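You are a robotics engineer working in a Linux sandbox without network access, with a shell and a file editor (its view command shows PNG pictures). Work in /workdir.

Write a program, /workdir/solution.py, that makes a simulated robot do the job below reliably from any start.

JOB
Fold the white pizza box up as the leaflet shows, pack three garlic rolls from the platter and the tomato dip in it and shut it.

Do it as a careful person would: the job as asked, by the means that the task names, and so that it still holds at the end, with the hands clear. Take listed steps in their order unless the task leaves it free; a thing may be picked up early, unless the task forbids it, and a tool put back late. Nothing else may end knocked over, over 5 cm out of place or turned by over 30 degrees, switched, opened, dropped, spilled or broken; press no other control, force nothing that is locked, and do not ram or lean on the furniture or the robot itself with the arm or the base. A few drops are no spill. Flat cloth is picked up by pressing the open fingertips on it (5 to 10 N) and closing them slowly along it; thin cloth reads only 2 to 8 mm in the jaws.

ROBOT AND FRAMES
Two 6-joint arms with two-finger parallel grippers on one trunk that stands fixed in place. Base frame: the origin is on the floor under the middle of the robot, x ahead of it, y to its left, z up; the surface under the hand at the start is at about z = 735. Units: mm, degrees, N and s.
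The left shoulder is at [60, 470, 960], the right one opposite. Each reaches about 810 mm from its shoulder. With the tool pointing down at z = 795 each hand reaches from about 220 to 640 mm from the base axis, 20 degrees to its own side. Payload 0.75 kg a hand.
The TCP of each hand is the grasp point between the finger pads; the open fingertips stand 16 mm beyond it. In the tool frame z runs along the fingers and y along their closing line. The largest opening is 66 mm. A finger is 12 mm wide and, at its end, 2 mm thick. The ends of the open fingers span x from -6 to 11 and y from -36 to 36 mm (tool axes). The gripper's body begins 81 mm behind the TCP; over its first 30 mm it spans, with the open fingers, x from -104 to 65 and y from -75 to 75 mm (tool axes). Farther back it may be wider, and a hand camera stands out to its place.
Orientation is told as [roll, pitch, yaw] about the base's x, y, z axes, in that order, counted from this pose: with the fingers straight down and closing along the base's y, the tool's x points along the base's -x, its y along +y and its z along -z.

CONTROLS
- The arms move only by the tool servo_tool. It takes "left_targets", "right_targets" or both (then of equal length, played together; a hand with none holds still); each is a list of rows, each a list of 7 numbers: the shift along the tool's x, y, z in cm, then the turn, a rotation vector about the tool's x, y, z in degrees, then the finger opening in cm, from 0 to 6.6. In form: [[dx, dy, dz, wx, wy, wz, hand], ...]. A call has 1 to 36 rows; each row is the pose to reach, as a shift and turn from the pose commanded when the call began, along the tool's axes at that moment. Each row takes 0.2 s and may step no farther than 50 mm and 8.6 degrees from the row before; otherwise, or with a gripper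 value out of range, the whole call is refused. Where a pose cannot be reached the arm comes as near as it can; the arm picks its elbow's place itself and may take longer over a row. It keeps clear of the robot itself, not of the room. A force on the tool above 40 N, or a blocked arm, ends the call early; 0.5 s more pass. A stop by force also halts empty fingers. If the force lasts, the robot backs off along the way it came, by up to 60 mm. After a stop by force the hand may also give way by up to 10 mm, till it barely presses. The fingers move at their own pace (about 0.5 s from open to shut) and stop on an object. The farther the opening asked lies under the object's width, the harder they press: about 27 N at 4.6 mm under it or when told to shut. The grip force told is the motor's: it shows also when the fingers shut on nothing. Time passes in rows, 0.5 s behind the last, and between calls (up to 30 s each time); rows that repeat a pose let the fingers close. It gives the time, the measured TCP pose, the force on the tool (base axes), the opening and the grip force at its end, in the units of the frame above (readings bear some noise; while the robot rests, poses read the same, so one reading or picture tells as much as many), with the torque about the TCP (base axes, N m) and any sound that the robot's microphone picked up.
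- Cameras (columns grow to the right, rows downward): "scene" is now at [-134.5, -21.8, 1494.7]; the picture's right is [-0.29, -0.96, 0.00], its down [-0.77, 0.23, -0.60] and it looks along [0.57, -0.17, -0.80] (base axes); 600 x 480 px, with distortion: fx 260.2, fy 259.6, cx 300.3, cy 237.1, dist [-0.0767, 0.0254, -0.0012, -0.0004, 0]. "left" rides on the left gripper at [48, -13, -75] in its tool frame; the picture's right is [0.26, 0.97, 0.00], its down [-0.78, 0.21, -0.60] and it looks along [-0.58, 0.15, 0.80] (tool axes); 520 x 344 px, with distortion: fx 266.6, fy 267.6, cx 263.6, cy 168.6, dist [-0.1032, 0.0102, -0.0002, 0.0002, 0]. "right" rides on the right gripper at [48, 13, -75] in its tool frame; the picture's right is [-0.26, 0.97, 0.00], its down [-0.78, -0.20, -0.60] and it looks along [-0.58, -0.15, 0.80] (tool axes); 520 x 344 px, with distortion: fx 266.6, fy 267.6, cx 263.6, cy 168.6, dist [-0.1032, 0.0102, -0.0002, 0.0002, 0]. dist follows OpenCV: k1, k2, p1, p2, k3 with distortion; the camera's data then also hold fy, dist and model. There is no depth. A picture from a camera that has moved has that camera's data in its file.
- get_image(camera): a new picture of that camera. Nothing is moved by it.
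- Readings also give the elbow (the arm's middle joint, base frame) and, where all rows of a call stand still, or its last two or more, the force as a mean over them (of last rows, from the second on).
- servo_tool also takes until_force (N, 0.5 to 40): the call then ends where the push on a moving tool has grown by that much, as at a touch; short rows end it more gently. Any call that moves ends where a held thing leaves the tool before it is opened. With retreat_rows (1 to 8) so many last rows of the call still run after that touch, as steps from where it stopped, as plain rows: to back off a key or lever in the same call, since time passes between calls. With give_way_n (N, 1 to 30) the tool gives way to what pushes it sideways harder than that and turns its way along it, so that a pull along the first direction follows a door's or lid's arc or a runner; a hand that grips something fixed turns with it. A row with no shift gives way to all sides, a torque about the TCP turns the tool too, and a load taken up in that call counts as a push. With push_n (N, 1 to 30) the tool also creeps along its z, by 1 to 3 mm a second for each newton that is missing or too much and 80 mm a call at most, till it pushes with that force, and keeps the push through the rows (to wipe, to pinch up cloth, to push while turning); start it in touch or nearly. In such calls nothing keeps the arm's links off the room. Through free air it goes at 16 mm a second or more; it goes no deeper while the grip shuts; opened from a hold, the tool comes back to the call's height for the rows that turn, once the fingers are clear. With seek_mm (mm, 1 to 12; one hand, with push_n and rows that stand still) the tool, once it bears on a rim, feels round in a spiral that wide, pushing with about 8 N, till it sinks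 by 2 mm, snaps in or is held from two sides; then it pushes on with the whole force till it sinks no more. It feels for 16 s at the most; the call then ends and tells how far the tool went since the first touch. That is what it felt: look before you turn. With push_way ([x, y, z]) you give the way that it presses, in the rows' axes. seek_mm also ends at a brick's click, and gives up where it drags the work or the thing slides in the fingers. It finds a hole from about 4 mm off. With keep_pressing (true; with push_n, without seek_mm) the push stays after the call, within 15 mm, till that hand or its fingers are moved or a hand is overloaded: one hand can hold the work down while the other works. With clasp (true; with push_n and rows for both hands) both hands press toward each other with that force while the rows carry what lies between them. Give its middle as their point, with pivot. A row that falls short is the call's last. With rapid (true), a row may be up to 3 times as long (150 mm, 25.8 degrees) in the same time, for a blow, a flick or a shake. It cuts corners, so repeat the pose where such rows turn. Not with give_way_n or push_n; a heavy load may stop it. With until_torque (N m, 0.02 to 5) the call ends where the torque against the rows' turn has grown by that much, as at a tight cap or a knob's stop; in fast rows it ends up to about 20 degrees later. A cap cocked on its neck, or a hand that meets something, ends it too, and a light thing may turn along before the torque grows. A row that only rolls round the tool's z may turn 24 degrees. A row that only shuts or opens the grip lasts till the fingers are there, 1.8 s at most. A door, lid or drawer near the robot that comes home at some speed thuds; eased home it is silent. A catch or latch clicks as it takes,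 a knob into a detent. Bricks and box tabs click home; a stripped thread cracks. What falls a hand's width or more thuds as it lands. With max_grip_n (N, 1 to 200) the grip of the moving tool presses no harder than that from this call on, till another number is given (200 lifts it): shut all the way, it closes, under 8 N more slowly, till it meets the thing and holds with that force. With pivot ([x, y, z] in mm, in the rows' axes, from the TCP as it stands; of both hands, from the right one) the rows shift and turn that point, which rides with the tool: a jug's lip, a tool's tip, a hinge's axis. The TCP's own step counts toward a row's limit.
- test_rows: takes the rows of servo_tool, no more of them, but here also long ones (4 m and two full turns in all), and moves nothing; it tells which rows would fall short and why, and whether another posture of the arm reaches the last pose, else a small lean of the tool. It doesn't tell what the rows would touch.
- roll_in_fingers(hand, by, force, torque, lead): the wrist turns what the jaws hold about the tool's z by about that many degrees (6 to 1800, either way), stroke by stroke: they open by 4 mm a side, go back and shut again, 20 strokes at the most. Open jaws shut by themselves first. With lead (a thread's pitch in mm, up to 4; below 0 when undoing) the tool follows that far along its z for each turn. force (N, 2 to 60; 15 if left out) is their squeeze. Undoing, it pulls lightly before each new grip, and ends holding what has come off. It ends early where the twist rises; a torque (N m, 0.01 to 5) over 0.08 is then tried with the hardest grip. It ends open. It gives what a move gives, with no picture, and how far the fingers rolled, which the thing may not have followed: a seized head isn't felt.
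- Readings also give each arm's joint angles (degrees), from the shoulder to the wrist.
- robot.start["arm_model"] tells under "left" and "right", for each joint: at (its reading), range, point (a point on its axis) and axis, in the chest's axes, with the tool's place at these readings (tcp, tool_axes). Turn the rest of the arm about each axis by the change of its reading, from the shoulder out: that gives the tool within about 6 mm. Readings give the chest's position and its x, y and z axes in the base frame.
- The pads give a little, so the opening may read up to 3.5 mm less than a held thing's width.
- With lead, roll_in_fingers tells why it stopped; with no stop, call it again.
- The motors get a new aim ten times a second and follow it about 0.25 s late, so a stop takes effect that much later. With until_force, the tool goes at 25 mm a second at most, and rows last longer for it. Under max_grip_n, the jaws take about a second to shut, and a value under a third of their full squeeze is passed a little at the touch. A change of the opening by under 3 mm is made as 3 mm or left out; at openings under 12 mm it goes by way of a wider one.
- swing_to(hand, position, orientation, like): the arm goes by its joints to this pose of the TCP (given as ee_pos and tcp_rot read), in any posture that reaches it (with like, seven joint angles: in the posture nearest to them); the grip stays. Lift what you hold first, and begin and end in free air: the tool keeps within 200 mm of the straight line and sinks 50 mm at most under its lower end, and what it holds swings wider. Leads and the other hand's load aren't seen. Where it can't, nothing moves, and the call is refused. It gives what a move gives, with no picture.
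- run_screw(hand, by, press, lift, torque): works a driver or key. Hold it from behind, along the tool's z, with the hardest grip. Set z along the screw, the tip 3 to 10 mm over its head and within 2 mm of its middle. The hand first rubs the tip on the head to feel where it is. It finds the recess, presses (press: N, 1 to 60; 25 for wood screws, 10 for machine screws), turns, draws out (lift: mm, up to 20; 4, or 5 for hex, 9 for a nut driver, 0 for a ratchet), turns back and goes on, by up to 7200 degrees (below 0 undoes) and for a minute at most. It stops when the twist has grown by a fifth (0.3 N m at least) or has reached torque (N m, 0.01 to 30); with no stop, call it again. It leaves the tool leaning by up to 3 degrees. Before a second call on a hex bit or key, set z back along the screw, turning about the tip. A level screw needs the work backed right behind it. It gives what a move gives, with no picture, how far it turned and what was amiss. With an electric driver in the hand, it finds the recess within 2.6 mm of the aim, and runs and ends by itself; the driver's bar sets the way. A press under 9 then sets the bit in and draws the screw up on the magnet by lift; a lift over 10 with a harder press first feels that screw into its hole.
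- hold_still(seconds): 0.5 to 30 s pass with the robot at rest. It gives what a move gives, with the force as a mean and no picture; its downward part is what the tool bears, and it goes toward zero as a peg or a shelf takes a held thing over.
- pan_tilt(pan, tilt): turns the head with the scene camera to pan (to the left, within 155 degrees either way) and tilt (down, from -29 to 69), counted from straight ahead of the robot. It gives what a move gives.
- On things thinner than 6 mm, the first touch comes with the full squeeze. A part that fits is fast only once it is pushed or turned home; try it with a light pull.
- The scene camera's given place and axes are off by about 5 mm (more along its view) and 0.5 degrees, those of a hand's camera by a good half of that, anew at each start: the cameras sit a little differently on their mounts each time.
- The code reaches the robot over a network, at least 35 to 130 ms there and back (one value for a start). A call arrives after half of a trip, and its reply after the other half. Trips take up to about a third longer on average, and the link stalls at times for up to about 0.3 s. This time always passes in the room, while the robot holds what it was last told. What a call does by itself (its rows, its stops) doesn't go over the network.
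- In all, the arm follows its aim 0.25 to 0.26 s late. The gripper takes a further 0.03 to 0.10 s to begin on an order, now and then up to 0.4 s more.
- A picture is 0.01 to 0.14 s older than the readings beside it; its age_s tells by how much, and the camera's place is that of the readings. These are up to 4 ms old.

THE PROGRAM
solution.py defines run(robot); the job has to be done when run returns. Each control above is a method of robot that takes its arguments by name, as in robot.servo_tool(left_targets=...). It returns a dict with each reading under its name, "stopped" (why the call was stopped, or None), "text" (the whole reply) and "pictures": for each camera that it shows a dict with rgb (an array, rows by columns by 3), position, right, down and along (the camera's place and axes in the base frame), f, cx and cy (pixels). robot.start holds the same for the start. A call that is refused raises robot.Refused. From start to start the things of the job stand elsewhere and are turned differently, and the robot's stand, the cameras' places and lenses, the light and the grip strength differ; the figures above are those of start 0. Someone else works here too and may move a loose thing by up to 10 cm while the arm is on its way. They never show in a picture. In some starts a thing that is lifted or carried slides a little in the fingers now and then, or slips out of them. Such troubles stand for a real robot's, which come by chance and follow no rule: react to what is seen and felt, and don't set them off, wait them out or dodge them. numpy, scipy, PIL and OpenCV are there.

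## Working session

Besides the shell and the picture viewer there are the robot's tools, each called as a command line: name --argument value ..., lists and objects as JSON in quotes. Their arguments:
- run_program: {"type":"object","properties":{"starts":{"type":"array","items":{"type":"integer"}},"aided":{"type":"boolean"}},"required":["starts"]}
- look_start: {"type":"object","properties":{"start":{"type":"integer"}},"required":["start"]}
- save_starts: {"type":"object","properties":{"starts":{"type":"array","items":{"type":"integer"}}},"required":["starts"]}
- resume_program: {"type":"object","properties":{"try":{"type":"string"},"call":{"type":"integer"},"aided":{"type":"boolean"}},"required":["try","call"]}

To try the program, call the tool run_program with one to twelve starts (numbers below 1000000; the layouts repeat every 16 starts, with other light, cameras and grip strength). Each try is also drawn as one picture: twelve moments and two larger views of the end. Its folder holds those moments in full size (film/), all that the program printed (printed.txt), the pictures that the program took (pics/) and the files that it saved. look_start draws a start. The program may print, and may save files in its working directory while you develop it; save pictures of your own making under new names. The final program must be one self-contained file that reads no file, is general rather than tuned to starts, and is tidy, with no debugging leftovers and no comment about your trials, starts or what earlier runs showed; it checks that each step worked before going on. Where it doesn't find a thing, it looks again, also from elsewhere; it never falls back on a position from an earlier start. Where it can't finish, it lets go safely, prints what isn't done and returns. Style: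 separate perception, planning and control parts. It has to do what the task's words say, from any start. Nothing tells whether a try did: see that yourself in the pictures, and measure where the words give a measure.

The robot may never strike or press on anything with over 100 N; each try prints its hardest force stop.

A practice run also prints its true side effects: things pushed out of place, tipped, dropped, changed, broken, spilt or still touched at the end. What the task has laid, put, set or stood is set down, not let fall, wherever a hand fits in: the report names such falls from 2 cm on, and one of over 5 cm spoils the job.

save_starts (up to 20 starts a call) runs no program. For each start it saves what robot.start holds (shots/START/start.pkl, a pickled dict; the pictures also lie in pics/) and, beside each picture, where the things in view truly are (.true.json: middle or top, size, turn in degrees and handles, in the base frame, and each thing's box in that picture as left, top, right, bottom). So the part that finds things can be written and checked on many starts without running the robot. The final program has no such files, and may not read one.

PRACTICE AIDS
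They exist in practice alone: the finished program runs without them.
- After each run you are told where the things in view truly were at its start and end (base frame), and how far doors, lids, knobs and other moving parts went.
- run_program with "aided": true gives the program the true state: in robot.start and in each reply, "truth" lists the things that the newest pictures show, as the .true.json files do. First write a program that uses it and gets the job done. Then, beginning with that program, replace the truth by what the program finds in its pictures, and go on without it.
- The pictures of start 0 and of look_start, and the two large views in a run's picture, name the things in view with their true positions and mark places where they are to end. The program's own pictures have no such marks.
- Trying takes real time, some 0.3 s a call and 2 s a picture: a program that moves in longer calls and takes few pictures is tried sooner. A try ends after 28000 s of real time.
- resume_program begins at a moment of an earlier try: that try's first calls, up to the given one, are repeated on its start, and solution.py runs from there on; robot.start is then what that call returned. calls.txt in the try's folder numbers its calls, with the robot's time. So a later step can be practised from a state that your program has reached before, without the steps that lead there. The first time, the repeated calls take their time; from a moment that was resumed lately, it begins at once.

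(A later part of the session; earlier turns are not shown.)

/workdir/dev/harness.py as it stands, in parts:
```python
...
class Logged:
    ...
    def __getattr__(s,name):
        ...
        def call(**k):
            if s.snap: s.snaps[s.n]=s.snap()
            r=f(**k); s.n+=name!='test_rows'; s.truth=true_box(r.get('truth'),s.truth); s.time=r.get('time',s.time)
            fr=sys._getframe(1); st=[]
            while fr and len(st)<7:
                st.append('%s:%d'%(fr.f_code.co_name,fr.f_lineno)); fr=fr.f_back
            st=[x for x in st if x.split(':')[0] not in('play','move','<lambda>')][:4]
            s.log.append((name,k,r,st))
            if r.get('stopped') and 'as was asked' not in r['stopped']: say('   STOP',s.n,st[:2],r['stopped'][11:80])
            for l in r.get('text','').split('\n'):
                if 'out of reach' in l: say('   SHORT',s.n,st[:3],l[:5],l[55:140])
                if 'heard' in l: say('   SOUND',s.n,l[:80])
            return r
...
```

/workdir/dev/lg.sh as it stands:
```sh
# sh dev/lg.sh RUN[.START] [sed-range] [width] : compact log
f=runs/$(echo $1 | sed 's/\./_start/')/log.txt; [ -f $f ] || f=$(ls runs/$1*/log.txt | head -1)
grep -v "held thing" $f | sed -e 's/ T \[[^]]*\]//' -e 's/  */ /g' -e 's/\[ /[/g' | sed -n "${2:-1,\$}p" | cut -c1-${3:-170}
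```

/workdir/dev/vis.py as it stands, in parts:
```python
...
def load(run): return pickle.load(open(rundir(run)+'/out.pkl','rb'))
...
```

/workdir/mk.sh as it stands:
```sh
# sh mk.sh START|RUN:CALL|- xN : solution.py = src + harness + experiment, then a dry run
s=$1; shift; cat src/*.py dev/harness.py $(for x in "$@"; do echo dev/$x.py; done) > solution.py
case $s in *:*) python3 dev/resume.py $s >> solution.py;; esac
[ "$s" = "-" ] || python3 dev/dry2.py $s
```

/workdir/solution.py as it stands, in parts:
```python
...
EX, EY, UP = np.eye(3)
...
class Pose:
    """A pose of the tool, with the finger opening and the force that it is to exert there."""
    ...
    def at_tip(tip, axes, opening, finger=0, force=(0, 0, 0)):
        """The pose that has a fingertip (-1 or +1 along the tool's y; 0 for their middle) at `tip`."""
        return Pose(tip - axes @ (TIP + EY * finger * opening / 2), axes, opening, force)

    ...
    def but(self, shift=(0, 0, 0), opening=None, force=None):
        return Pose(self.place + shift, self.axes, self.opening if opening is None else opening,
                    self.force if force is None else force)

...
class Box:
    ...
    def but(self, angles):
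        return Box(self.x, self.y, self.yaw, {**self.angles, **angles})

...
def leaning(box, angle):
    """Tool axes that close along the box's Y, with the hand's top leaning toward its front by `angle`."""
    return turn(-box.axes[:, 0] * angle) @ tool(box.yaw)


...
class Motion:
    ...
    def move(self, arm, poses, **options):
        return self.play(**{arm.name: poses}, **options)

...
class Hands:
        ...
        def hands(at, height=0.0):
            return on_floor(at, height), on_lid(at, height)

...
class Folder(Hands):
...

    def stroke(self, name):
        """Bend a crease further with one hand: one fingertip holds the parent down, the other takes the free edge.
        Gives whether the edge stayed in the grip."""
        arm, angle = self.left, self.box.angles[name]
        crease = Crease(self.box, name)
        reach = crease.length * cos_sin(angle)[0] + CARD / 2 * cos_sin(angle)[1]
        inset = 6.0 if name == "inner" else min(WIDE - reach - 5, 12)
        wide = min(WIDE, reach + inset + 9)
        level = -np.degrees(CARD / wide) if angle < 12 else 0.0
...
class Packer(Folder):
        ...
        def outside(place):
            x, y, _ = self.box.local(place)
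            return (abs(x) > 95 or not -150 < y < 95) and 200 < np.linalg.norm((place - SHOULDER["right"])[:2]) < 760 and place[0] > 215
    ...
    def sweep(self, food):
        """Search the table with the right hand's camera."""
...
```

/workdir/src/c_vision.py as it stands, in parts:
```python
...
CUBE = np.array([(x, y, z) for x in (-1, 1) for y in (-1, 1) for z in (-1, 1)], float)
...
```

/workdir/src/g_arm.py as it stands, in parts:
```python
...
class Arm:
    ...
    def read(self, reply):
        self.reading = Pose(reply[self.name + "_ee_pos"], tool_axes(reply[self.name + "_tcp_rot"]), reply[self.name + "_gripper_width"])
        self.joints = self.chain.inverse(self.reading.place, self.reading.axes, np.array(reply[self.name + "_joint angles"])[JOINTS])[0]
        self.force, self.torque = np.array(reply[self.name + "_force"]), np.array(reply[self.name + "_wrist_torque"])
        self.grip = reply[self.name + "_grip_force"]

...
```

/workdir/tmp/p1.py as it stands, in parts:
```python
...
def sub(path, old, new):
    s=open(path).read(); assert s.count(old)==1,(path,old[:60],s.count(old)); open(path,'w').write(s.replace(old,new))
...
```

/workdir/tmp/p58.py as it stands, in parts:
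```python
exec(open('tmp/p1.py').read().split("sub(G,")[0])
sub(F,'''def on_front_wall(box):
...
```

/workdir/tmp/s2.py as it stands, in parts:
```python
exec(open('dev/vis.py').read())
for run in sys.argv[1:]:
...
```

resume_program --try "054_start97" --call 190 --aided true

```text
start 97: the program ran to its end; ended at 561 s after 137 calls; force stops 0; side effects: none; picture: runs/058_start97/film.png
truly, at the start (base frame, mm): white pizza box middle [381.0, 103.0, 736.0], turned -139.0 degrees; garlic roll middle [331.0, -466.0, 760.0], turned -107.0 degrees; white pizza box inside top [382.0, 101.0, 738.0], turned -139.0 degrees; garlic roll middle [354.0, -389.0, 760.0], turned -67.0 degrees; garlic roll middle [377.0, -312.0, 760.0], turned -27.0 degrees; tomato dip middle [400.0, -236.0, 760.0], turned -17.0 degrees; white pizza box right side middle [299.0, 32.0, 736.0], turned to -0.0 degrees (shut 90.0, open 0.0); white pizza box right back ear middle [369.0, -49.0, 736.0], turned to 0.0 degrees (shut 90.0, open 0.0); white pizza box back wall middle [451.0, 20.0, 736.0], turned to -0.0 degrees (shut 90.0, open 0.0); white pizza box right front ear middle [229.0, 114.0, 736.0], turned to -0.0 degrees (shut 90.0, open 0.0); white pizza box right lid wing middle [447.0, -124.0, 736.0], turned to 0.0 degrees (shut 90.0, open 0.0); white pizza box front wall middle [311.0, 185.0, 736.0], turned to -0.0 degrees (shut 90.0, open 0.0); white pizza box lid middle [518.0, -58.0, 736.0], turned to 0.0 degrees (shut 90.0, open 0.0); white pizza box left side middle [463.0, 173.0, 736.0], turned to -0.0 degrees (shut 90.0, open 0.0); white pizza box left back ear middle [533.0, 91.0, 736.0], turned to 0.0 degrees (shut 90.0, open 0.0); white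 pizza box wall top middle [291.0, 208.0, 736.0], turned to -0.0 degrees (shut 90.0, open 0.0)
truly, at the end (base frame, mm): white pizza box middle [408.0, 183.0, 737.0], turned -171.0 degrees; garlic roll middle [331.0, -466.0, 760.0], turned -107.0 degrees; white pizza box inside top [409.0, 181.0, 738.0], turned -171.0 degrees; garlic roll middle [354.0, -389.0, 760.0], turned -67.0 degrees; garlic roll middle [377.0, -312.0, 760.0], turned -27.0 degrees; tomato dip middle [400.0, -236.0, 760.0], turned -17.0 degrees; white pizza box wall top middle [397.0, 261.0, 789.0], turned to 93.2 degrees (shut 90.0, open 0.0); white pizza box front wall middle [396.0, 264.0, 763.0], turned to 89.5 degrees (shut 90.0, open 0.0); white pizza box inner wall middle [397.0, 257.0, 763.0], turned to 86.0 degrees (shut 90.0, open 0.0); white pizza box right front ear middle [345.0, 252.0, 763.0], turned to 89.6 degrees (shut 90.0, open 0.0); white pizza box left side middle [489.0, 195.0, 763.0], turned to 89.7 degrees (shut 90.0, open 0.0); white pizza box right side middle [328.0, 171.0, 763.0], turned to 89.7 degrees (shut 90.0, open 0.0); white pizza box left back ear middle [472.0, 112.0, 763.0], turned to 87.8 degrees (shut 90.0, open 0.0); white pizza box right back ear middle [369.0, 96.0, 763.0], turned to 87.3 degrees (shut 90.0, open 0.0); white pizza box back wall middle [425.0, 76.0, 737.0], turned to -0.0 degrees (shut 90.0, open 0.0); platter middle [366.0, -351.0, 741.0], turned -17.0 degrees
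truly, parts that move: white pizza box right side turns from 90 (shut) to 0 (open) degrees: -0 at the start, -0 to 91.9 on the way, 89.7 at the end; white pizza box right back ear turns from 90 (shut) to 0 (open) degrees: 0 at the start, 0 to 87.8 on the way, 87.3 at the end; white pizza box back wall turns from 90 (shut) to 0 (open) degrees: -0 at the start, -0 to 0.1 on the way, -0 at the end; white pizza box right front ear turns from 90 (shut) to 0 (open) degrees: -0 at the start, -0 to 90.2 on the way, 89.6 at the end; white pizza box right lid wing turns from 90 (shut) to 0 (open) degrees: 0 at the start, 0 to 0.2 on the way, 0.2 at the end; white pizza box front wall turns from 90 (shut) to 0 (open) degrees: -0 at the start, -0 to 90.5 on the way, 89.5 at the end; white pizza box lid turns from 90 (shut) to 0 (open) degrees: 0 at the start, -0.1 to 0 on the way, 0 at the end; white pizza box left side turns from 90 (shut) to 0 (open) degrees: -0 at the start, -0 to 90 on the way, 89.7 at the end
327 561s DONE tip [ -5  75 124] F [ 1 -1 -2] T [-0. -0. -0.] g 66/0 | (408,183,9) F=90 T=93 I=86 Sf=90 Eff=90 Ebf=88 Sn=90 Efn=90 Ebn=87
```

```bash
cd /workdir; sh dev/lg.sh 058.97 '1,$' 140
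```

```text
## 4 fold the front wall and lock the inner wall n=191 t=362
193 363s inspect fit 141 0.92 d(-8,2,0) !Ebn=94 | (409,183,11) Sf=80 Eff=88 Sn=92 Efn=88
196 367s hold tip [-6 -262 6] F [3 1 22] g 39/0 | (409,183,11) Sf~80 Eff=88 Sn=92 Efn=88
202 375s rim fit 138 0.90 d(-7,3,0) !Ebn=94 | (409,182,11) Sf~80 Eff~88 Sn=88 Efn=88
205 381s inspect fit 173 0.94 d(-7,3,0) !Ebn=94 | (409,182,11) Sf~80 Eff=88 Sn=88 Efn=88
210 389s rim tip [76 4 45] F [2 -2 -1] g 4/0 | (409,182,11) Sf=89 Eff=88 Sn~88 Efn~88
213 395s inspect fit 162 0.91 d(-7,3,0) !Ebn=94 | (409,182,11) Sf~89 Eff=88 Sn=88 Efn=88
216 399s inspect fit 121 0.87 d(-8,3,0) | (409,182,11) I=10 Sf~89 Eff=88 Sn=88 Efn=88
218 402s inspect fit 83 0.93 d(-8,3,0) !Ebn=94 | (409,182,11) I=10 Sf=89 Eff~88 Sn=88 Efn=88
224 408s hold tip [2 -50 4] F [12 13 24] g 0/26 | (409,182,10) I=10 Sf=89 Eff=88 Sn=89 Efn=88
225 408s held fit 115 0.84 d(-8,2,0) !Ebn=94 | (409,182,10) I=10 Sf=89 Eff=88 Sn=89 Efn=88
HELD (409 182 10 z0 t0) Sn=89.1/88.5 Sf=88.6/88.9 Ebn=87.5/93.7 Ebf=87.8/86.1 tip [8.5 -54. 4.3]
229 414s scoop tip [-7 170 31] F [0 1 -2] g 66/0 | (409,181,10) I=11 Sf=89 Eff=88 Sn=89 Efn=88
230 416s scoop tip [-9 160 48] F [2 1 -3] g 66/0 | (409,181,10) F=7 T=4 I=16 Sf=89 Eff=88 Sn=89 Efn=88
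231 417s scoop tip [-8 150 67] F [2 3 -3] g 66/0 | (409,181,10) F=15 T=8 I=21 Sf=89 Eff=88 Sn=89 Efn=88
232 418s scoop tip [-5 135 82] F [-1 3 -3] g 66/0 | (409,181,10) F=28 T=8 I=22 Sf=89 Eff=88 Sn=89 Efn=88
233 420s scoop tip [-4 118 96] F [0 2 -2] g 66/0 | (409,181,10) F=43 T=8 I=22 Sf=89 Eff=88 Sn=89 Efn=88
234 421s scoop tip [-4 99 105] F [0 2 -2] g 66/0 | (409,180,10) F=58 T=8 I=20 Sf=89 Eff=88 Sn=89 Efn=88
235 423s scoop tip [-2 77 109] F [0 3 -1] g 66/0 | (409,180,10) F=73 T=7 I=20 Sf=89 Eff=88 Sn=89 Efn=88
236 424s scoop tip [-1 55 107] F [-1 3 2] g 66/0 | (409,180,10) F=87 T=6 I=19 Sf=89 Eff=89 Sn=89 Efn=89
237 425s scoop tip [0 45 101] F [-2 3 5] g 66/0 | (408,180,10) F=90 T=12 I=27 Sf=89 Eff=90 Sn=89 Efn=90
238 426s scoop tip [0 35 92] F [-2 3 7] g 66/0 | (408,180,10) F=90 T=32 I=31 Sf=89 Eff=90 Sn=89 Efn=90
239 427s scoop tip [0 30 81] F [-1 1 6] g 66/0 | (408,180,10) F=90 T=53 I=31 Sf=89 Eff=90 Sn=89 Efn=90
240 428s scoop tip [0 29 67] F [-2 1 5] g 66/0 | (408,180,10) F=90 T=81 I=30 Sf=89 Eff=90 Sn=89 Efn=90
241 429s scoop tip [1 29 59] F [-2 1 6] g 66/0 | (408,180,10) F=90 T=95 I=29 Sf=90 Eff=90 Sn=90 Efn=90
245 436s inspect fit 107 0.84 d(-7,3,0) !Ebn=94 | (408,180,10) F=50 T=47 I=14 Sf=90 Eff~88 Sn=90 Efn=88
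249 446s roll tip [-6 134 67] F [-2 0 1] g 57/0 | (408,180,10) F=50 T=47 I=14 Sf=90 Eff=88 Sn=90 Efn=88
250 448s roll tip [-7 108 66] F [-2 2 2] g 57/0 | (408,180,10) F=63 T=53 I=14 Sf=90 Eff=88 Sn=90 Efn=88
251 449s roll tip [-7 90 58] F [-3 2 2] g 57/0 | (408,180,10) F=72 T=62 I=16 Sf=90 Eff=88 Sn=90 Efn=88
252 450s roll tip [-4 72 54] F [-2 2 1] g 51/0 | (408,179,10) F=82 T=69 I=18 Sf=90 Eff=89 Sn=90 Efn=89
253 451s roll tip [-4 68 47] F [-2 2 1] g 50/0 | (408,179,10) F=87 T=78 I=20 Sf=90 Eff=89 Sn=90 Efn=89
254 452s roll tip [-3 66 40] F [-3 3 4] g 51/0 | (408,179,10) F=90 T=86 I=22 Sf=90 Eff=90 Sn=90 Efn=90
255 454s roll tip [-3 66 33] F [-2 2 3] g 47/0 | (408,179,9) F=90 T=94 I=24 Sf=90 Eff=90 Sn=90 Efn=90
256 455s roll tip [-2 68 25] F [0 -1 4] g 43/1 | (408,179,9) F=90 T=98 I=32 Sf=90 Eff=90 Sn=90 Efn=90
257 456s roll tip [-2 71 20] F [0 -1 4] g 39/2 | (408,179,9) F=90 T=98 I=42 Sf=90 Eff=90 Sn=90 Efn=90
258 457s roll tip [-2 72 15] F [0 -2 4] g 32/1 | (408,179,9) F=90 T=98 I=51 Sf=90 Eff=90 Sn=90 Efn=90
259 459s roll tip [-2 73 13] F [-2 1 4] g 29/2 | (408,179,9) F=90 T=98 I=56 Sf=90 Eff=90 Sn=90 Efn=90
262 462s part tip [-4 75 12] F [1 2 4] g 25/3 | (408,179,9) F=90 T=96 I=64 Sf=90 Eff=90 Sn=90 Efn=90
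263 464s part tip [-4 77 12] F [3 0 0] g 22/15 | (408,179,9) F=89 T=89 I=75 Sf=90 Eff=90 Sn=90 Efn=90
264 466s part tip [-4 80 12] F [2 0 -4] g 15/12 | (408,179,9) F=89 T=74 I=98 Sf=90 Eff=90 Sn=90 Efn=90
268 471s inspect fit 108 0.91 d(-8,4,1) !I=59 !Ebn=94 | (408,180,9) F=52 T=56 I=52 Sf=90 Eff~88 Sn=90 Efn=88
271 477s inspect fit 134 0.76 d(-7,2,-0) !I=59 !Ebn=94 | (409,182,10) F=52 T=56 I=52 Sf=90 Eff=88 Sn=90 Efn=88
274 483s hold tip [-4 -257 6] F [-3 -6 26] g 40/0 | (410,182,9) F=52 T=56 I=52 Sf~90 Eff~88 Sn=90 Efn=88
280 491s rim fit 148 0.73 d(-7,2,1) !I=59 !Ebn=94 | (410,182,9) F=52 T=56 I=52 Sf~90 Eff~88 Sn=87 Efn=88
283 497s inspect fit 125 0.69 d(-7,3,1) !I=59 | (410,182,9) F=52 T=56 I=52 Sf~90 Eff~88 Sn=87 Efn=88
286 501s inspect fit 141 0.80 d(-8,5,1) !I=59 | (410,184,9) F=52 T=56 I=52 Sf~90 Eff=88 Sn=87 Efn=88
288 504s inspect fit 85 0.96 d(-8,5,1) !I=59 !Ebn=94 | (410,184,9) F=52 T=56 I=52 Sf=90 Eff~88 Sn=87 Efn=88
293 510s hold tip [5 -43 5] F [11 12 23] g 0/25 | (410,183,9) F=52 T=56 I=52 Sf=90 Eff=88 Sn=88 Efn=88
294 510s held fit 132 0.75 d(-8,5,1) !I=59 !Ebn=94 | (410,183,9) F=52 T=56 I=52 Sf=90 Eff=88 Sn=88 Efn=88
HELD (410 183 9 z0 t0) Sn=88.4/88.5 Sf=89.9/89.7 Ebn=87.5/93.6 Ebf=87.8/86.1 tip [11.6 -50. 4.5]
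297 516s roll tip [-8 92 54] F [-2 2 2] g 66/0 | (410,182,9) F=52 T=56 I=52 Sf=90 Eff=88 Sn=88 Efn=88
298 517s roll tip [-7 84 57] F [0 1 -3] g 66/0 | (410,182,9) F=60 T=56 I=52 Sf=90 Eff=88 Sn=88 Efn=88
299 518s roll tip [-5 75 57] F [-1 2 -3] g 66/0 | (410,182,9) F=71 T=56 I=52 Sf=90 Eff=88 Sn=88 Efn=88
300 518s roll tip [-4 65 56] F [-1 1 -3] g 66/0 | (410,182,9) F=82 T=56 I=52 Sf=90 Eff=89 Sn=88 Efn=89
301 520s roll tip [-4 69 29] F [-1 2 2] g 42/0 | (410,182,9) F=85 T=68 I=63 Sf=90 Eff=89 Sn=89 Efn=89
302 521s roll tip [-4 71 21] F [-2 2 2] g 38/1 | (410,182,9) F=87 T=72 I=70 Sf=90 Eff=89 Sn=89 Efn=89
303 522s roll tip [-4 72 15] F [-1 0 3] g 34/0 | (410,182,9) F=88 T=76 I=74 Sf=90 Eff=90 Sn=89 Efn=89
304 524s roll tip [-4 73 12] F [-2 0 2] g 30/1 | (410,182,9) F=88 T=79 I=77 Sf=90 Eff=90 Sn=89 Efn=90
305 525s shut tip [-4 76 11] F [-3 2 1] g 25/1 | (410,182,9) F=88 T=81 I=81 Sf=90 Eff=90 Sn=89 Efn=90
308 528s shut tip [-4 78 13] F [-2 2 -1] g 20/3 | (409,183,9) F=89 T=76 I=91 Sf=90 Eff=90 Sn=89 Efn=90
309 530s shut tip [-4 81 13] F [2 0 1] g 12/8 | (409,183,9) F=90 T=70 I=106 Sf=90 Eff=90 Sn=89 Efn=90
310 531s shut tip [-4 83 13] F [2 -3 -4] g 8/25 | (409,183,9) F=90 T=70 I=110 Sf=90 Eff=90 Sn=89 Efn=90
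311 532s shut tip [-3 82 13] F [2 -2 -6] g 8/25 | (408,183,9) F=90 T=70 I=110 Sf=90 Eff=90 Sn=89 Efn=90
315 540s sink tip [-3 83 14] F [1 -1 1] g 9/6 | (408,182,9) F=90 T=71 I=109 Sf=90 Eff=90 Sn=89 Efn=90
316 542s sink tip [-3 83 14] F [2 -2 3] g 9/6 | (408,182,9) F=90 T=75 I=105 Sf=90 Eff=90 Sn=89 Efn=90
317 543s sink tip [-4 83 14] F [4 -2 5] g 9/6 | (408,182,9) F=90 T=77 I=103 Sf=90 Eff=90 Sn=89 Efn=90
318 545s sink tip [-4 83 13] F [5 -5 6] g 9/6 | (408,182,9) F=90 T=80 I=101 Sf=90 Eff=90 Sn=89 Efn=90
 SOUND 322 heard: click, click
323 553s hold tip [-4 74 54] F [-3 2 32] g 0/26 | (408,182,9) F=90 T=93 I=87 Sf=90 Eff=90 Sn=90 Efn=90
327 561s DONE tip [-5 75 124] F [1 -1 -2] g 66/0 | (408,183,9) F=90 T=93 I=86 Sf=90 Eff=90 Ebf=88 Sn=90 Efn=90 Ebn=87
```

```bash
cd /workdir; mkdir -p old/src_058 && cp src/*.py old/src_058/; head -5 runs/052_start96/calls.txt | cut -c1-250; for d in runs/052_*; do echo $d $(wc -l < $d/calls.txt) $(tail -1 $d/calls.txt | cut -c1-40); grep -i "force" $d/calls.txt | grep -iv "until_force" | cut -c1-200 | head -5; done; cat > tmp/s3.py <<'EOF'
import glob,re,collections
C=collections.Counter()
for f in sorted(glob.glob('runs/04[57]_*/log.txt')):
    for l in open(f):
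        if 'STOP' in l and 'held thing' not in l: C[(re.findall(r"'(\w+):",l).__repr__(),re.sub(r'[\d.]+','#',l.split(']')[-1].strip())[:40])]+=1
for k,v in C.most_common(): print(v,k)
EOF
python3 tmp/s3.py
```

```text
1 3.9 s servo_tool
2 4.0 s get_image
3 6.2 s servo_tool
4 6.3 s get_image
5 8.4 s servo_tool
runs/052_start100 586 586 1064.4 s get_image
runs/052_start101 585 585 1080.4 s get_image
runs/052_start102 546 546 1054.7 s get_image
runs/052_start103 590 590 1114.7 s get_image
runs/052_start104 574 574 1095.3 s get_image
runs/052_start105 340 340 609.6 s servo_tool
runs/052_start106 562 562 1082.2 s get_image
runs/052_start107 544 544 1008.7 s get_image
runs/052_start96 540 540 1016.0 s get_image
runs/052_start97 348 348 609.0 s servo_tool
runs/052_start98 592 592 1114.7 s get_image
runs/052_start99 587 587 1142.7 s get_image
16 ("['insist']", 'row # (left hand): the force on the tool')
10 ("['pinch_home', 'fold_front']", 'row # (left hand): the force on the tool')
4 ("['roll_inner_wall', 'fold_front']", 'row # (left hand): the force on the tool')
3 ("['together', 'slide']", 'row # (left hand): the force on the tool')
1 ("['pressing', 'lift']", 'row # (left hand): the force on the tool')
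```

```bash
cd /workdir && cat > tmp/s4.py <<'EOF'
exec(open('dev/vis.py').read())
for d in sorted(glob.glob('runs/04[57]_*')):
    run=d[5:].replace('_start','.'); log=load(run)
    for i,(name,k,r,st) in enumerate(log):
        s=r.get('stopped') or ''
        if 'force on the tool' in s and 'as was asked' not in s and run not in('047.57','047.49','045.45','045.47'): print(run,i,' '.join(st),s[:110])
EOF
python3 tmp/s4.py
```

```text
045.34 303 <genexpr>:1191 insist:1191 stroke:1425 ease_up:1450 stopped in row 2 (left hand): the force on the tool passed its limit at 47 N (the readings are from after the 
045.36 123 <genexpr>:1191 insist:1191 stroke:1425 ease_up:1450 stopped in row 2 (left hand): the force on the tool passed its limit at 44 N (the readings are from after the 
045.39 54 <genexpr>:1191 insist:1191 stroke:1425 ease_up:1450 stopped in row 2 (left hand): the force on the tool passed its limit at 47 N (the readings are from after the 
045.42 64 <genexpr>:1191 insist:1191 stroke:1425 ease_up:1450 stopped in row 2 (left hand): the force on the tool passed its limit at 41 N (the readings are from after the 
047.54 57 <genexpr>:1191 insist:1191 stroke:1425 ease_up:1450 stopped in row 2 (left hand): the force on the tool passed its limit at 45 N (the readings are from after the 
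047.56 62 pressing:1397 lift:1403 stroke:1418 ease_up:1450 stopped in row 2 (left hand): the force on the tool passed its limit at 40 N (the readings are from after the 
047.61 267 <genexpr>:1191 insist:1191 stroke:1425 ease_up:1450 stopped in row 2 (left hand): the force on the tool passed its limit at 48 N (the readings are from after the 
047.63 15 together:1300 slide:1326 do_steps:1949 run:1954 stopped in row 6 (left hand): the force on the tool passed its limit at 40 N (the readings are from after the 
047.63 25 together:1300 slide:1326 do_steps:1949 run:1954 stopped in row 6 (left hand): the force on the tool passed its limit at 42 N (the readings are from after the 
047.79 15 together:1300 slide:1326 do_steps:1949 run:1954 stopped in row 10 (left hand): the force on the tool passed its limit at 40 N (the readings are from after the
047.79 187 <genexpr>:1191 insist:1191 stroke:1425 ease_up:1450 stopped in row 2 (left hand): the force on the tool passed its limit at 45 N (the readings are from after the 
```

```bash
cd /workdir && cat dev/strip.py; python3 dev/strip.py; wc -l solution.py; head -30 solution.py; grep -n "note(\|print(\|open(\|truth" solution.py; python3 -m pyflakes solution.py 2>&1 | head; awk 'length>140' solution.py | wc -l; cat src/c_wares.py
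```

```text
import glob,re
s=''.join(open(f).read() for f in sorted(glob.glob('src/*.py')))
s=s.replace('    def note(self, *words, **more):\n        pass\n\n','')
s=re.sub(r'^ *self\.note\(.*\n','',s,flags=re.M)
compile(s,'solution.py','exec'); assert 'note(' not in s
open('solution.py','w').write(s); print(len(s.split('\n')),'lines')
1950 lines
1949 solution.py
import re

import cv2
import numpy as np
from scipy.linalg import block_diag
from scipy.spatial.transform import Rotation

# ----------------------------------------------------------------------------------------------
# Geometry (mm and degrees throughout)
# ----------------------------------------------------------------------------------------------

TABLE = 735.0
EX, EY, UP = np.eye(3)
HANDS = ("left", "right")
TOOL_DOWN = np.diag([-1.0, 1.0, -1.0])
WIDE = 66.0
TIP = np.array([3.5, 0, 15.7])


def vec(*values):
    return np.array(values, float)


def unit(v):
    return np.asarray(v, float) / np.linalg.norm(v)


def cos_sin(angle):
    return np.cos(np.radians(angle)), np.sin(np.radians(angle))

1947:            print(f"Stopped: {problem}. Not done: {'; '.join(name for name, _ in steps[index:])}.")
1949:    print("The box is folded, packed and shut.")
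python3.13: No module named pyflakes
5


# ----------------------------------------------------------------------------------------------
# Perception: the food
# ----------------------------------------------------------------------------------------------

PLATTER = 12.0


class Food:
    """A kind of round food: the mix of red, green and blue that sets it off, and the height and radius of what shows."""

    def __init__(self, name, mix, height, radius, contrast):
        self.name, self.mix, self.height, self.radius, self.contrast = name, np.float32(mix), height, radius, contrast


ROLL = Food("garlic roll", (0.3, 0.7, -1), 14.0, 23.0, 0.085)
DIP = Food("tomato dip", (1, -1.5, 0.5), 26.0, 18.0, 0.16)
UPTURNED = Food("tomato dip", (-0.6, 0, 1), 13.0, 22.0, 0.4)
LID_RADIUS = 19.0


def find_food(view, food, centre, reach, ground=PLATTER, step=2.0):
    """Where such food stands within `reach` of `centre`, if it stands `ground` above the table; the clearest first."""
    margin = food.radius + 14
    line = np.arange(-reach - margin, reach + margin + 0.1, step)
    grid = np.stack(np.meshgrid(centre[0] + line, centre[1] + line, [TABLE + ground + food.height], indexing="ij"), -1)[:, :, 0]
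    pixels = view.project(grid)
    image = cv2.GaussianBlur(view.rgb, (0, 0), 0.7)
    everything = image[::4, ::4].reshape(-1, 3)
    bright = everything[everything.mean(1) > np.percentile(everything.mean(1), 55)]
    wood = np.percentile(bright @ food.mix / bright.mean(1), 25 if food is UPTURNED else 75)
    colours = sample(image, pixels) / np.median(bright.mean(1))
    tint = colours @ food.mix
    span = np.arange(-int(margin / step), int(margin / step) + 1) * step
    radius, sector = np.hypot(span, span[:, None]), (np.arctan2(span, span[:, None]) * 4 / np.pi).round() % 8

    def mean(values, mask):
        return cv2.filter2D(values, -1, (mask / mask.sum()).astype(np.float32))

    disc = mean(tint, radius < food.radius)
    ring = np.sort([mean(tint, (np.abs(radius - food.radius - 6.5) < 3.5) & (sector == k)) for k in range(8)], axis=0)
    weakest = np.min([mean(tint, (radius < food.radius - 4) & (sector // 2 == k)) for k in range(4)], axis=0)
    score = (disc - ring.mean(0)) * view.holds(pixels, 4)
    good = (score == cv2.dilate(score, np.ones((15, 15)))) & (score > food.contrast) & (weakest - ring[5] > food.contrast / 3)
    good &= disc > (wood + 0.12) * mean(colours.mean(2), radius < food.radius)
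    good &= np.abs(grid[..., :2] - centre[:2]).max(-1) <= reach
    return list(grid[good][np.argsort(-score[good])] - UP * food.height)


def ground_under(view, place):
    """Whether a piece of food stands on the dark platter or on the table: the height of that."""
    angles = np.arange(0, 360, 10)
    circle = np.c_[(*cos_sin(angles), 0 * angles)]
    near, far = (sample(view.rgb, view.project(place + circle * radius)).sum(1) for radius in (37, 90))
    return PLATTER if np.percentile(near, 60) < 0.75 * np.percentile(far, 75) else 0.0


def find_lid(view, facing):
    """The middle of the dip's red lid, which faces that way, from its place and size in a picture; or None."""
    image = cv2.GaussianBlur(view.rgb, (0, 0), 0.7)
    red = (image @ DIP.mix > 0.45 * image.mean(2) + 8).astype(np.uint8)
    outline = max(cv2.findContours(red, cv2.RETR_EXTERNAL, cv2.CHAIN_APPROX_NONE)[0], key=len, default=[])
    if len(outline) < 60:
        return None
    rays = view.rays(outline)
    rim = rays / -(rays @ facing)[:, None]
    middle = (rim.max(0) + rim.min(0)) / 2
    radii = np.linalg.norm(rim - middle, axis=1)
    return view.camera()[0] + middle * LID_RADIUS / radii.mean() if radii.std() < 0.08 * radii.mean() else None
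```

```bash
cd /workdir && sed -n 1,315p src/c_vision.py
```

```text
# ----------------------------------------------------------------------------------------------
# Perception: pictures, and the box model fitted to them
# ----------------------------------------------------------------------------------------------

class View:
    """A picture with its camera. `error` is how far the camera truly lies from where it is read:
    a shift, and a turn about `pivot`."""

    def __init__(self, picture, pivot=None, error=None):
        self.rgb = np.asarray(picture["rgb"], np.float32)
        self.place = np.array(picture["position"], float)
        self.axes = np.array([picture["right"], picture["down"], picture["along"]], float).T
        self.focal = vec(picture["f"], picture.get("fy", picture["f"]))
        self.centre = vec(picture["cx"], picture["cy"])
        self.dist = np.array(picture.get("dist", [0] * 5), float)
        self.pivot = self.place if pivot is None else pivot
        self.error = np.zeros(6) if error is None else np.array(error, float)

    def camera(self, error=None):
        error = self.error if error is None else error
        rotation = turn(error[3:])
        return self.pivot + error[:3] + rotation @ (self.place - self.pivot), rotation @ self.axes

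    def project(self, points, error=None):
        place, axes = self.camera(error)
        q = (points - place) @ axes
        depth = np.maximum(q[..., 2], 1.0)
        x, y = q[..., 0] / depth, q[..., 1] / depth
        k1, k2, p1, p2, k3 = self.dist
        r2 = np.minimum(x * x + y * y, 2.5)
        gain = 1 + r2 * (k1 + r2 * (k2 + r2 * k3))
        bent = np.stack([x * gain + 2 * p1 * x * y + p2 * (r2 + 2 * x * x),
                         y * gain + p1 * (r2 + 2 * y * y) + 2 * p2 * x * y], -1)
        return np.where(q[..., 2:] > 1.0, bent * self.focal + self.centre, -1000.0)

    def rays(self, pixels):
        matrix = np.array([[self.focal[0], 0, self.centre[0]], [0, self.focal[1], self.centre[1]], [0, 0, 1]])
        flat = cv2.undistortPoints(np.asarray(pixels, float).reshape(-1, 1, 2), matrix, self.dist).reshape(-1, 2)
        return np.c_[flat, np.ones(len(flat))] @ self.camera()[1].T

    def at_height(self, pixels, height):
        place, rays = self.camera()[0], self.rays(pixels)
        return place + rays * ((height - place[2]) / np.minimum(rays[:, 2], -1e-3))[:, None]

    def holds(self, pixels, margin=2):
        size = vec(self.rgb.shape[1], self.rgb.shape[0]) - 1
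        return ((pixels >= margin) & (pixels <= size - margin)).all(-1)

    def covered(self, lumps, margin):
        """The part of the picture that convex lumps, given by their corners, cover."""
        place, axes = self.camera()
        mask = np.zeros(self.rgb.shape[:2], np.uint8)
        for lump in lumps:
            points = (lump[:, None] + np.linspace(0, 0.5, 5)[:, None, None, None] * (lump - lump[:, None])).reshape(-1, 3)
            pixels = self.project(points[(points - place) @ axes[:, 2] > 15])
            if len(pixels):
                cv2.fillConvexPoly(mask, cv2.convexHull(pixels.astype(np.int32)), 1)
        return cv2.dilate(mask, np.ones((2 * margin + 1,) * 2, np.uint8))

    def classify(self, samples, fingers, arms):
        """Tell grey or white card from the warm table, given points of which a good share lies on card. `fingers`
        are lumps that hide the view; within `arms`, only what is dark does."""
        smooth = cv2.GaussianBlur(self.rgb, (0, 0), 0.8)
        hidden = self.covered(fingers, 3)
        pixels = self.project(samples)
        colours = sample(smooth, pixels[self.holds(pixels) & (sample(hidden, pixels) == 0)])
        if len(colours) < 30:
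            colours = smooth[::4, ::4].reshape(-1, 3)
        whiteness = colours[:, 2] - 0.5 * colours[:, 0]
        card = np.median(colours[whiteness >= 0.85 * np.percentile(whiteness, 97)], axis=0)
        self.balanced = self.rgb / card
        smooth = smooth / card
        level = smooth.mean(2)
        warmth = (smooth[..., 0] - smooth[..., 2]) / (level + 0.05)
        dark = cv2.morphologyEx(((level < 0.58) & (warmth < 0.2)).astype(np.uint8), cv2.MORPH_OPEN, np.ones((5, 5), np.uint8))
        self.robot = hidden | cv2.dilate(dark, np.ones((5, 5), np.uint8)) & self.covered(arms, 6)
        grey = np.clip((0.23 - warmth) / 0.05, -1, 1) * (1 - self.robot)
        self.card = np.where(grey > 0, grey, 3 * grey).astype(np.float32)
        self.table = np.where(grey > 0, -grey * np.clip((level - 0.4) * 10, 0, 3), -grey).astype(np.float32)


def sample(image, pixels, mode=cv2.INTER_LINEAR):
    """Values of an image at an array of pixels; zero outside."""
    shape = pixels.shape[:-1]
    flat = pixels.reshape(-1, 2).astype(np.float32)
    padded = np.vstack([flat, np.zeros((-len(flat) % 1024 or 1024, 2), np.float32)]).reshape(-1, 1024, 2)
    values = cv2.remap(image, padded, None, mode)
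    return values.reshape(-1, *image.shape[2:])[:len(flat)].reshape(*shape, *image.shape[2:])


class Marks:
    """Points on the flat blank: along its edges, along its dark lines, and on its faces."""
    EDGE, CREASE, SLOT, FACE = range(4)

    def __init__(self):
        self.names = list(PANELS)
        rows = []
        for index, panel in enumerate(PANELS.values()):
            for a, b in zip(panel.outline, np.roll(panel.outline, -1, 0)):
                own_crease = panel.parent and abs((np.r_[(a + b) / 2, 0] - panel.hinge) @ panel.out) < 0.1
                rows += self.line(index, self.CREASE if own_crease else self.EDGE, a, b)
            low, high = panel.outline.min(0), panel.outline.max(0)
            contour = panel.outline.astype(np.float32)
            rows += [(index, self.FACE, x, y, 1, 0) for x in np.arange(low[0] + 4, high[0], 11)
                     for y in np.arange(low[1] + 4, high[1], 11) if cv2.pointPolygonTest(contour, (x, y), True) > 3]
        for s in (-1, 1):
            rows += self.line(0, self.SLOT, vec(s * 27, 75), vec(s * 63, 75)) * 2
        rows = np.array(rows)
        self.panel, self.sort = rows[:, 0].astype(int), rows[:, 1].astype(int)
        self.point, self.along = np.c_[rows[:, 2:4], np.full(len(rows), CARD / 2)], np.c_[rows[:, 4:], np.zeros(len(rows))]

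    @staticmethod
    def line(index, sort, a, b):
        length = np.linalg.norm(b - a)
        count = int((length - 2) // 4)
        return [(index, sort, *(a + (b - a) * (i + 1) / (count + 1)), *((b - a) / length)) for i in range(count)]

    def placed(self, box, chosen, lift=0.0):
        """The chosen marks in the base frame, `lift` off the middle of the card, and their panels' axes."""
        frames = box.frames()
        rotations = np.array([frames[name][0] for name in self.names])[self.panel[chosen]]
        shifts = np.array([frames[name][1] for name in self.names])[self.panel[chosen]]
        flat = self.point[chosen] + np.multiply.outer(lift, UP)
        return np.einsum("nij,nj->ni", rotations, flat) + shifts, rotations


MARKS = Marks()
CUBE = np.array([(x, y, z) for x in (-1, 1) for y in (-1, 1) for z in (-1, 1)], float)
HULLS = {name: cv2.convexHull(panel.outline.astype(np.float32))[:, 0].astype(float) for name, panel in PANELS.items()}


def first_hit(box, eye, points):
    """How far along the rays from `eye` to `points` the box is met (1 at the point; inf for a miss)."""
    nearest = np.full(len(points), np.inf)
    for name, (rotation, shift) in box.frames().items():
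        start, rays = (eye - shift) @ rotation, (points - eye) @ rotation
        height = CARD if start[2] > CARD / 2 else 0.0
        t = (height - start[2]) / np.where(np.abs(rays[:, 2]) < 1e-6, 1e-6, rays[:, 2])
        hit = start[:2] + t[:, None] * rays[:, :2]
        sides = np.roll(HULLS[name], -1, 0) - HULLS[name]
        offsets = hit[:, None] - HULLS[name]
        inside = (sides[:, 0] * offsets[..., 1] - sides[:, 1] * offsets[..., 0] >= 0).all(1)
        nearest = np.where(inside & (t > 0), np.minimum(nearest, t), nearest)
    return nearest


class Sight:
    """What a camera should see of the box: which marks, and what lies beside each."""

    def __init__(self, box, view):
        eye = view.camera()[0]
        everything = np.arange(len(MARKS.sort))
        points, rotations = MARKS.placed(box, everything)
        rays = points - eye
        reach = np.linalg.norm(rays, axis=1)
        facing = -(rotations[:, :, 2] * rays).sum(1) / reach
        self.lift = np.sign(facing) * CARD / 2
        points = points + rotations[:, :, 2] * self.lift[:, None]
        along = np.einsum("nij,nj->ni", rotations, MARKS.along)
        across = np.cross(rays, along)
        across /= np.linalg.norm(across, axis=1)[:, None] + 1e-9
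        across *= np.sign((across * np.cross(along, rotations[:, :, 2])).sum(1))[:, None]
        seen = (first_hit(box, eye, points) > 1 - 4 / reach) & (np.abs(facing) > 0.1)
        lines = MARKS.sort != MARKS.FACE
        self.beside = points + across * (6 + reach[:, None] * 0.008)
        clear = np.isinf(first_hit(box, eye, self.beside)) & np.isinf(first_hit(box, eye, points + across * 3.5))
        flat = np.array([abs(box.angles[name]) < 12 for name in MARKS.names])[MARKS.panel]
        self.points = points
        plain = (MARKS.panel != 0) | (box.angles["top"] < 75)
        self.faces = seen & ~lines & plain & ((self.lift > 0) | (MARKS.panel != MARKS.names.index("lid")))
        self.outline = seen & clear & lines & (MARKS.sort != MARKS.SLOT)
        self.dark = seen & plain & ((MARKS.sort == MARKS.SLOT) | (MARKS.sort == MARKS.CREASE) & flat & (self.lift > 0) & ~clear)
        self.rim = seen & ~clear & (MARKS.sort == MARKS.EDGE) & (first_hit(box, eye, points + across * 3.5) > 1 + 14 / reach)

    def regions(self):
        """Points that should show card, and points that should show table."""
        return self.points[self.faces], self.beside[self.outline]


def agreement(view, card, table):
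    """Point by point, how well card and table lie where they should."""
    return np.concatenate([sample(image, view.project(points), cv2.INTER_NEAREST)
                           for image, points in ((view.card, card), (view.table, table))], -1)


def search_pose(box, view, reach, step, yaws):
    """The best place for the box on a grid about its present one."""
    regions = [box.local(points[::max(1, len(points) // 220)]) for points in Sight(box, view).regions()]
    line = np.arange(-reach, reach + 0.1, step)
    shifts = np.stack(np.meshgrid(line, line, [0.0]), -1).reshape(-1, 3)
    best = -np.inf, box
    for yaw in yaws:
        turned = Box(box.x, box.y, box.yaw + yaw, box.angles)
        scores = agreement(view, *(turned.world(points) + shifts[:, None] for points in regions)).sum(-1)
        scores = scores - 0.05 * np.linalg.norm(shifts, axis=1) - 0.1 * abs(yaw)
        i = scores.argmax()
        if scores[i] > best[0]:
            best = scores[i], Box(box.x + shifts[i, 0], box.y + shifts[i, 1], turned.yaw, box.angles)
    return best[1]


def edge_profiles(box, view, span):
    """Look across each visible line mark. Gives the marks, their pixels, normals, offsets and responses."""
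    sight = Sight(box, view)
    chosen = np.flatnonzero(sight.outline | sight.dark | sight.rim)
    points, rotations = MARKS.placed(box, chosen, sight.lift[chosen])
    pixels = view.project(points)
    along = view.project(points + np.einsum("nij,nj->ni", rotations, MARKS.along[chosen])) - pixels
    normals = along[:, ::-1] * (1, -1) / (np.linalg.norm(along, axis=1)[:, None] + 1e-9)
    normals *= np.sign((normals * (view.project(sight.beside[chosen]) - pixels)).sum(1))[:, None]
    keep = view.holds(pixels, 5) & (sample(view.robot, pixels) == 0)
    chosen, pixels, normals = chosen[keep], pixels[keep], normals[keep]
    pad = 8
    offsets = np.arange(-2 * span - pad, 2 * span + pad + 1) / 2
    across = pixels[:, None] + offsets[:, None] * normals[:, None]
    tangent = normals[:, None, ::-1] * (1, -1)
    colours = sum(sample(view.balanced, across + k * tangent) for k in (-1, 0, 1)) / 3
    red, blue, grey = colours[..., 0], colours[..., 2], colours.mean(2)

    def shifted(profile, by):
        return profile[:, pad + by:profile.shape[1] - pad + by]

    def step(profile):
        return sum(shifted(profile, -k) - shifted(profile, k) for k in (1, 2, 3)) / 3

    level = (shifted(grey, -5) + shifted(grey, 5)) / 2 + 0.05
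    glare = shifted(red - blue, 6) < 0.15 * shifted(grey, 6)
    outline = np.max([step(2 * blue - red) / 0.25, step(blue - red) / level / 0.12, -step(grey) / level / 0.4 * glare], axis=0)
    line = np.minimum(shifted(grey, -pad), shifted(grey, pad)) - (shifted(grey, -1) + shifted(grey, 0) + shifted(grey, 1)) / 3
    strong = MARKS.sort[chosen] == MARKS.SLOT
    responses = np.where(sight.outline[chosen, None], outline,
                         np.where(sight.dark[chosen, None], line / np.where(strong, 0.2, 0.06)[:, None], np.abs(step(grey)) / level / 0.17))
    usable = view.holds(across) & (sample(view.robot, across) == 0)
    responses = responses * (shifted(usable, -pad // 2) & shifted(usable, pad // 2))
    weights = np.where(sight.outline[chosen] | strong, 1.0, 0.5)
    return chosen, sight.lift[chosen], pixels, normals, offsets[pad:-pad], responses, weights


class Fit:
    """The box and the camera's error, fitted to the edges in a view from `start` on. `box` and `error` are the values
    expected, `doubt` is their covariance (x, y, yaw, then the camera's six); `creases` gives the spread of loose angles."""

    def __init__(self, view, box, error, doubt, creases, start, spans):
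        self.names, self.base = list(creases), start
        prior = np.r_[box.x, box.y, box.yaw, error, [box.angles[name] for name in creases]]
        state = np.r_[start.x, start.y, start.yaw, view.error, [start.angles[name] for name in creases]]
        stiffness = np.linalg.inv(block_diag(doubt, np.diag(np.square(list(creases.values())))))
        normal, self.count, self.share = stiffness, 0, 0.0
        for span in spans:
            view.error = state[3:9]
            chosen, lift, pixels, normals, offsets, responses, weights = edge_profiles(self.boxed(state), view, span)
            if len(chosen) < 10:
                break
            peak = (responses * (1 - 0.3 * (offsets / span) ** 2)).argmax(1).clip(1, len(offsets) - 2)
            a, b, c = (responses[np.arange(len(peak)), peak + k] for k in (-1, 0, 1))
            found = (b > 0.4) & (b >= a) & (b >= c)
            gaps = offsets[peak] + 0.25 * (a - c) / np.minimum(a - 2 * b + c, -1e-6) * found

            def offset_at(values):
                moved = view.project(MARKS.placed(self.boxed(values), chosen, lift)[0], values[3:9])
                return ((moved - pixels) * normals).sum(1)

            slopes = np.array([offset_at(state + 0.05 * e) / 0.05 for e in np.eye(len(state))]).T
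            change = np.zeros(len(state))
            for scale in np.geomspace(span, max(span / 6, 0.5), 5):
                misses = gaps - slopes @ change
                w = found * weights * np.minimum(b, 1) / (1 + (misses / scale) ** 2) ** 2 / (2 + span)
                normal = slopes.T @ (slopes * w[:, None]) + stiffness
                change = np.linalg.solve(normal, slopes.T @ (w * gaps) + stiffness @ (prior - state))
            state = state + change
            distances = np.linalg.norm(MARKS.placed(self.boxed(state), chosen, lift)[0] - view.place, axis=1)
            good = found & (np.abs(gaps - slopes @ change) < np.maximum(2.2 * view.focal[0] / distances, 1.2)) & (weights == 1)
            self.count, self.share = int(good.sum()), good.sum() / max((weights == 1).sum(), 1)
        view.error = state[3:9]
        state[9:] = [np.clip(angle, *resting_range(name)) for name, angle in zip(self.names, state[9:])]
        self.box, self.error, self.change = self.boxed(state), state[3:9], (state - prior)[:9]
        self.covariance = np.linalg.inv(normal)
        self.good = self.count >= 25 and self.share >= 0.5

    def boxed(self, state):
        return Box(*state[:3], {**self.base.angles, **dict(zip(self.names, state[9:]))})


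def support(box, view, span=2):
    """How much of a view speaks for the box as given: edges found where they should be, less those missing."""
    chosen, _, _, _, offsets, responses, weights = edge_profiles(box, view, span)
    if not len(chosen):
        return -np.inf
    best = (np.minimum(responses, 1) * (1 - 0.3 * (offsets / span) ** 2)).max(1)
    return (weights * (best - 0.3)).sum() + np.minimum(agreement(view, *Sight(box, view).regions()), 0).sum() / 6


def search_angle(box, view, name, spread):
    """The box with one crease at the angle that the view speaks for most."""
    expected, (least, most), best = box.angles[name], resting_range(name), (-np.inf, box)
    for angle in np.arange(max(expected - 3 * spread, least), min(expected + 3 * spread, most), 3.0):
        trial = box.but({name: angle})
        score = support(trial, view, 4) - ((angle - expected) / spread) ** 2
        best = max(best, (score, trial), key=lambda pair: pair[0])
    return best[1]


def finger_outline(opening):
    """Points round the ends of the open fingers (tool frame), with the outline's direction at each."""
    points, directions = [], []
    for f in (-1, 1):
        y = f * opening / 2
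        for start, way in (((-1.3, y, 15), (-2, 0, -13)), ((-0.4, y, 15.6), (7.8, 0, 0)), ((8.5, y + f * 2.5, 14.6), (4.6, f * 7.2, -20))):
            points += [vec(*start) + t * vec(*way) for t in np.linspace(0, 1, 12)]
            directions += [unit(way)] * 12
    return np.array(points), np.array(directions)
```

```bash
cd /workdir && for r in 045 047 052 054; do for d in runs/${r}_*; do echo "$d $(stat -c %y $d/calls.txt | cut -c12-19)"; done | sort -k2 | tr '\n' ' '; echo; done; nproc; uptime
python3 - <<'EOF'
p='src/a_geom.py'; s=open(p).read()
if not s.startswith('"""'):
    open(p,'w').write('''"""Folds a pizza box from its flat blank, packs three garlic rolls and a dip in it, and shuts it.

Perception fits a model of the blank to the cameras' pictures, and learns the arms' errors as it does so. Planning turns
that model into poses for the hands. Control plays them on the soft arms, and checks each step before the next.
"""
'''+s)
EOF
python3 dev/strip.py && cp solution.py old/solution_059.py && awk 'length>140' solution.py
```

```text
runs/045_start34 00:00:00 runs/045_start35 00:00:00 runs/045_start36 00:00:00 runs/045_start37 00:00:00 runs/045_start39 00:00:00 runs/045_start41 00:00:00 runs/045_start42 00:00:00 runs/045_start43 00:00:00 runs/045_start44 00:00:00 runs/045_start45 00:00:00 runs/045_start46 00:00:00 runs/045_start47 00:00:00 
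runs/047_start48 00:00:00 runs/047_start49 00:00:00 runs/047_start51 00:00:00 runs/047_start53 00:00:00 runs/047_start54 00:00:00 runs/047_start55 00:00:00 runs/047_start56 00:00:00 runs/047_start57 00:00:00 runs/047_start58 00:00:00 runs/047_start61 00:00:00 runs/047_start63 00:00:00 runs/047_start79 00:00:00 
runs/052_start100 00:00:00 runs/052_start101 00:00:00 runs/052_start102 00:00:00 runs/052_start103 00:00:00 runs/052_start104 00:00:00 runs/052_start105 00:00:00 runs/052_start106 00:00:00 runs/052_start107 00:00:00 runs/052_start96 00:00:00 runs/052_start97 00:00:00 runs/052_start98 00:00:00 runs/052_start99 00:00:00 
runs/054_start105 00:00:00 runs/054_start97 00:00:00 
2
 15:11:47 up 1 day,  5:16,  0 users,  load average: 0.05, 0.05, 0.00
1955 lines
    shape = [(x, y, z) for z, xs, ys in ((15.6, (-1.5, 8.5), (0, 2.5)), (-55, (-13, 26), (0, 30)), (-81, (-20, 26), (0, 34))) for x in xs for y in ys]
    lumps = [(np.array(shape) + EY * hand.opening / 2) * (1, f, 1) for f in (-1, 1)] + [np.r_[CUBE * (16, 16, 13), np.eye(3) * (25, 25, 17), np.eye(3) * (-25, -25, -17)] + (3, 0, 4)] * holding
        self.move(right, [right.goal.but(UP * 12 - ahead * 10, force=(0, 0, 0)), stop.but(UP * 35 - ahead * 20), stop.but(-ahead * 12)], step=14)
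        self.move(left, [Pose.at_tip(rear, leaning(box, lean), opening, -1, -UP * 2) for lean, opening in ((16, 54), (6, 58))], step=6, swing=4)
                places = [place for place in outside[food] if all(np.linalg.norm(place - other) > 20 for other in missed)] or self.sweep(food)
```

```bash
cd /workdir && cat > tmp/p59.py <<'EOF'
exec(open('tmp/p1.py').read().split("sub(G,")[0])
V='src/c_vision.py'
sub(V,'''    shape = [(x, y, z) for z, xs, ys in ((15.6, (-1.5, 8.5), (0, 2.5)), (-55, (-13, 26), (0, 30)), (-81, (-20, 26), (0, 34))) for x in xs for y in ys]
    lumps = [(np.array(shape) + EY * hand.opening / 2) * (1, f, 1) for f in (-1, 1)] + [np.r_[CUBE * (16, 16, 13), np.eye(3) * (25, 25, 17), np.eye(3) * (-25, -25, -17)] + (3, 0, 4)] * holding
''','''    sections = (15.6, (-1.5, 8.5), (0, 2.5)), (-55, (-13, 26), (0, 30)), (-81, (-20, 26), (0, 34))
    finger = np.array([(x, y, z) for z, xs, ys in sections for x in xs for y in ys]) + EY * hand.opening / 2
    held = np.r_[CUBE * (16, 16, 13), np.diag((25, 25, 17)), np.diag((-25, -25, -17))] + (3, 0, 4)
    lumps = [finger * (1, -1, 1), finger] + [held] * holding
''')
sub(H,'''        self.move(right, [right.goal.but(UP * 12 - ahead * 10, force=(0, 0, 0)), stop.but(UP * 35 - ahead * 20), stop.but(-ahead * 12)], step=14)
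''','''        off_lid = right.goal.but(UP * 12 - ahead * 10, force=(0, 0, 0))
        self.move(right, [off_lid, stop.but(UP * 35 - ahead * 20), stop.but(-ahead * 12)], step=14)
''')
sub(H,'''        self.move(left, [Pose.at_tip(rear, leaning(box, lean), opening, -1, -UP * 2) for lean, opening in ((16, 54), (6, 58))], step=6, swing=4)
''','''        self.move(left, [Pose.at_tip(rear, leaning(box, lean), opening, -1, -UP * 2)
                         for lean, opening in ((16, 54), (6, 58))], step=6, swing=4)
''')
sub(H,'''                places = [place for place in outside[food] if all(np.linalg.norm(place - other) > 20 for other in missed)] or self.sweep(food)
''','''                untried = [place for place in outside[food] if all(np.linalg.norm(place - other) > 20 for other in missed)]
                places = untried or self.sweep(food)
''')
sub(H,'''    def stroke(self, name):''','''    def stroke(self, name):''')
EOF
python3 tmp/p59.py && sh mk.sh 4 dryall 2>&1 | grep -v table; python3 - <<'EOF'
import numpy as np
N={};O={}
exec(open('/workdir/old/solution_052.py').read(),O)
import subprocess; subprocess.run('cd /workdir && python3 dev/strip.py && cp solution.py old/solution_059.py && mkdir -p old/src_059 && cp src/*.py old/src_059/',shell=True)
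exec(open('/workdir/solution.py').read(),N)
for h in (True,False):
    a=O['finger_lumps'](O['PARKED']['left'],h); b=N['finger_lumps'](N['PARKED']['left'],h); print(len(a),len(b),max(np.abs(x-y).max() for x,y in zip(a,b)))
EOF
```

```text
  !! 30 [('stroke', 1479), ('pressing', 1467)] {'left platform': 10}
  !! 260 [('stroke', 1479), ('pressing', 1467)] {'left platform': 11}
  !! 310 [('stand_up', 1570), ('press_over', 1535)] {'left platform': 11}
['## 0 find the blank n=0 t=0', '## 1 slide it within reach n=5 t=0', '## 2 fold the sides up n=14 t=0', '## 3 fold the ears in n=107 t=0', '## 4 fold the front wall and lock the inner wall n=163 t=0', '## 5 crease the wings and the flap n=237 t=0', '## 6 raise the back wall and the lid n=363 t=0', '## 7 pack the rolls and the dip n=391 t=0', '## 8 shut the lid n=426 t=0']
dry ok 452 calls
1960 lines
3 3 0.0
2 2 0.0
```

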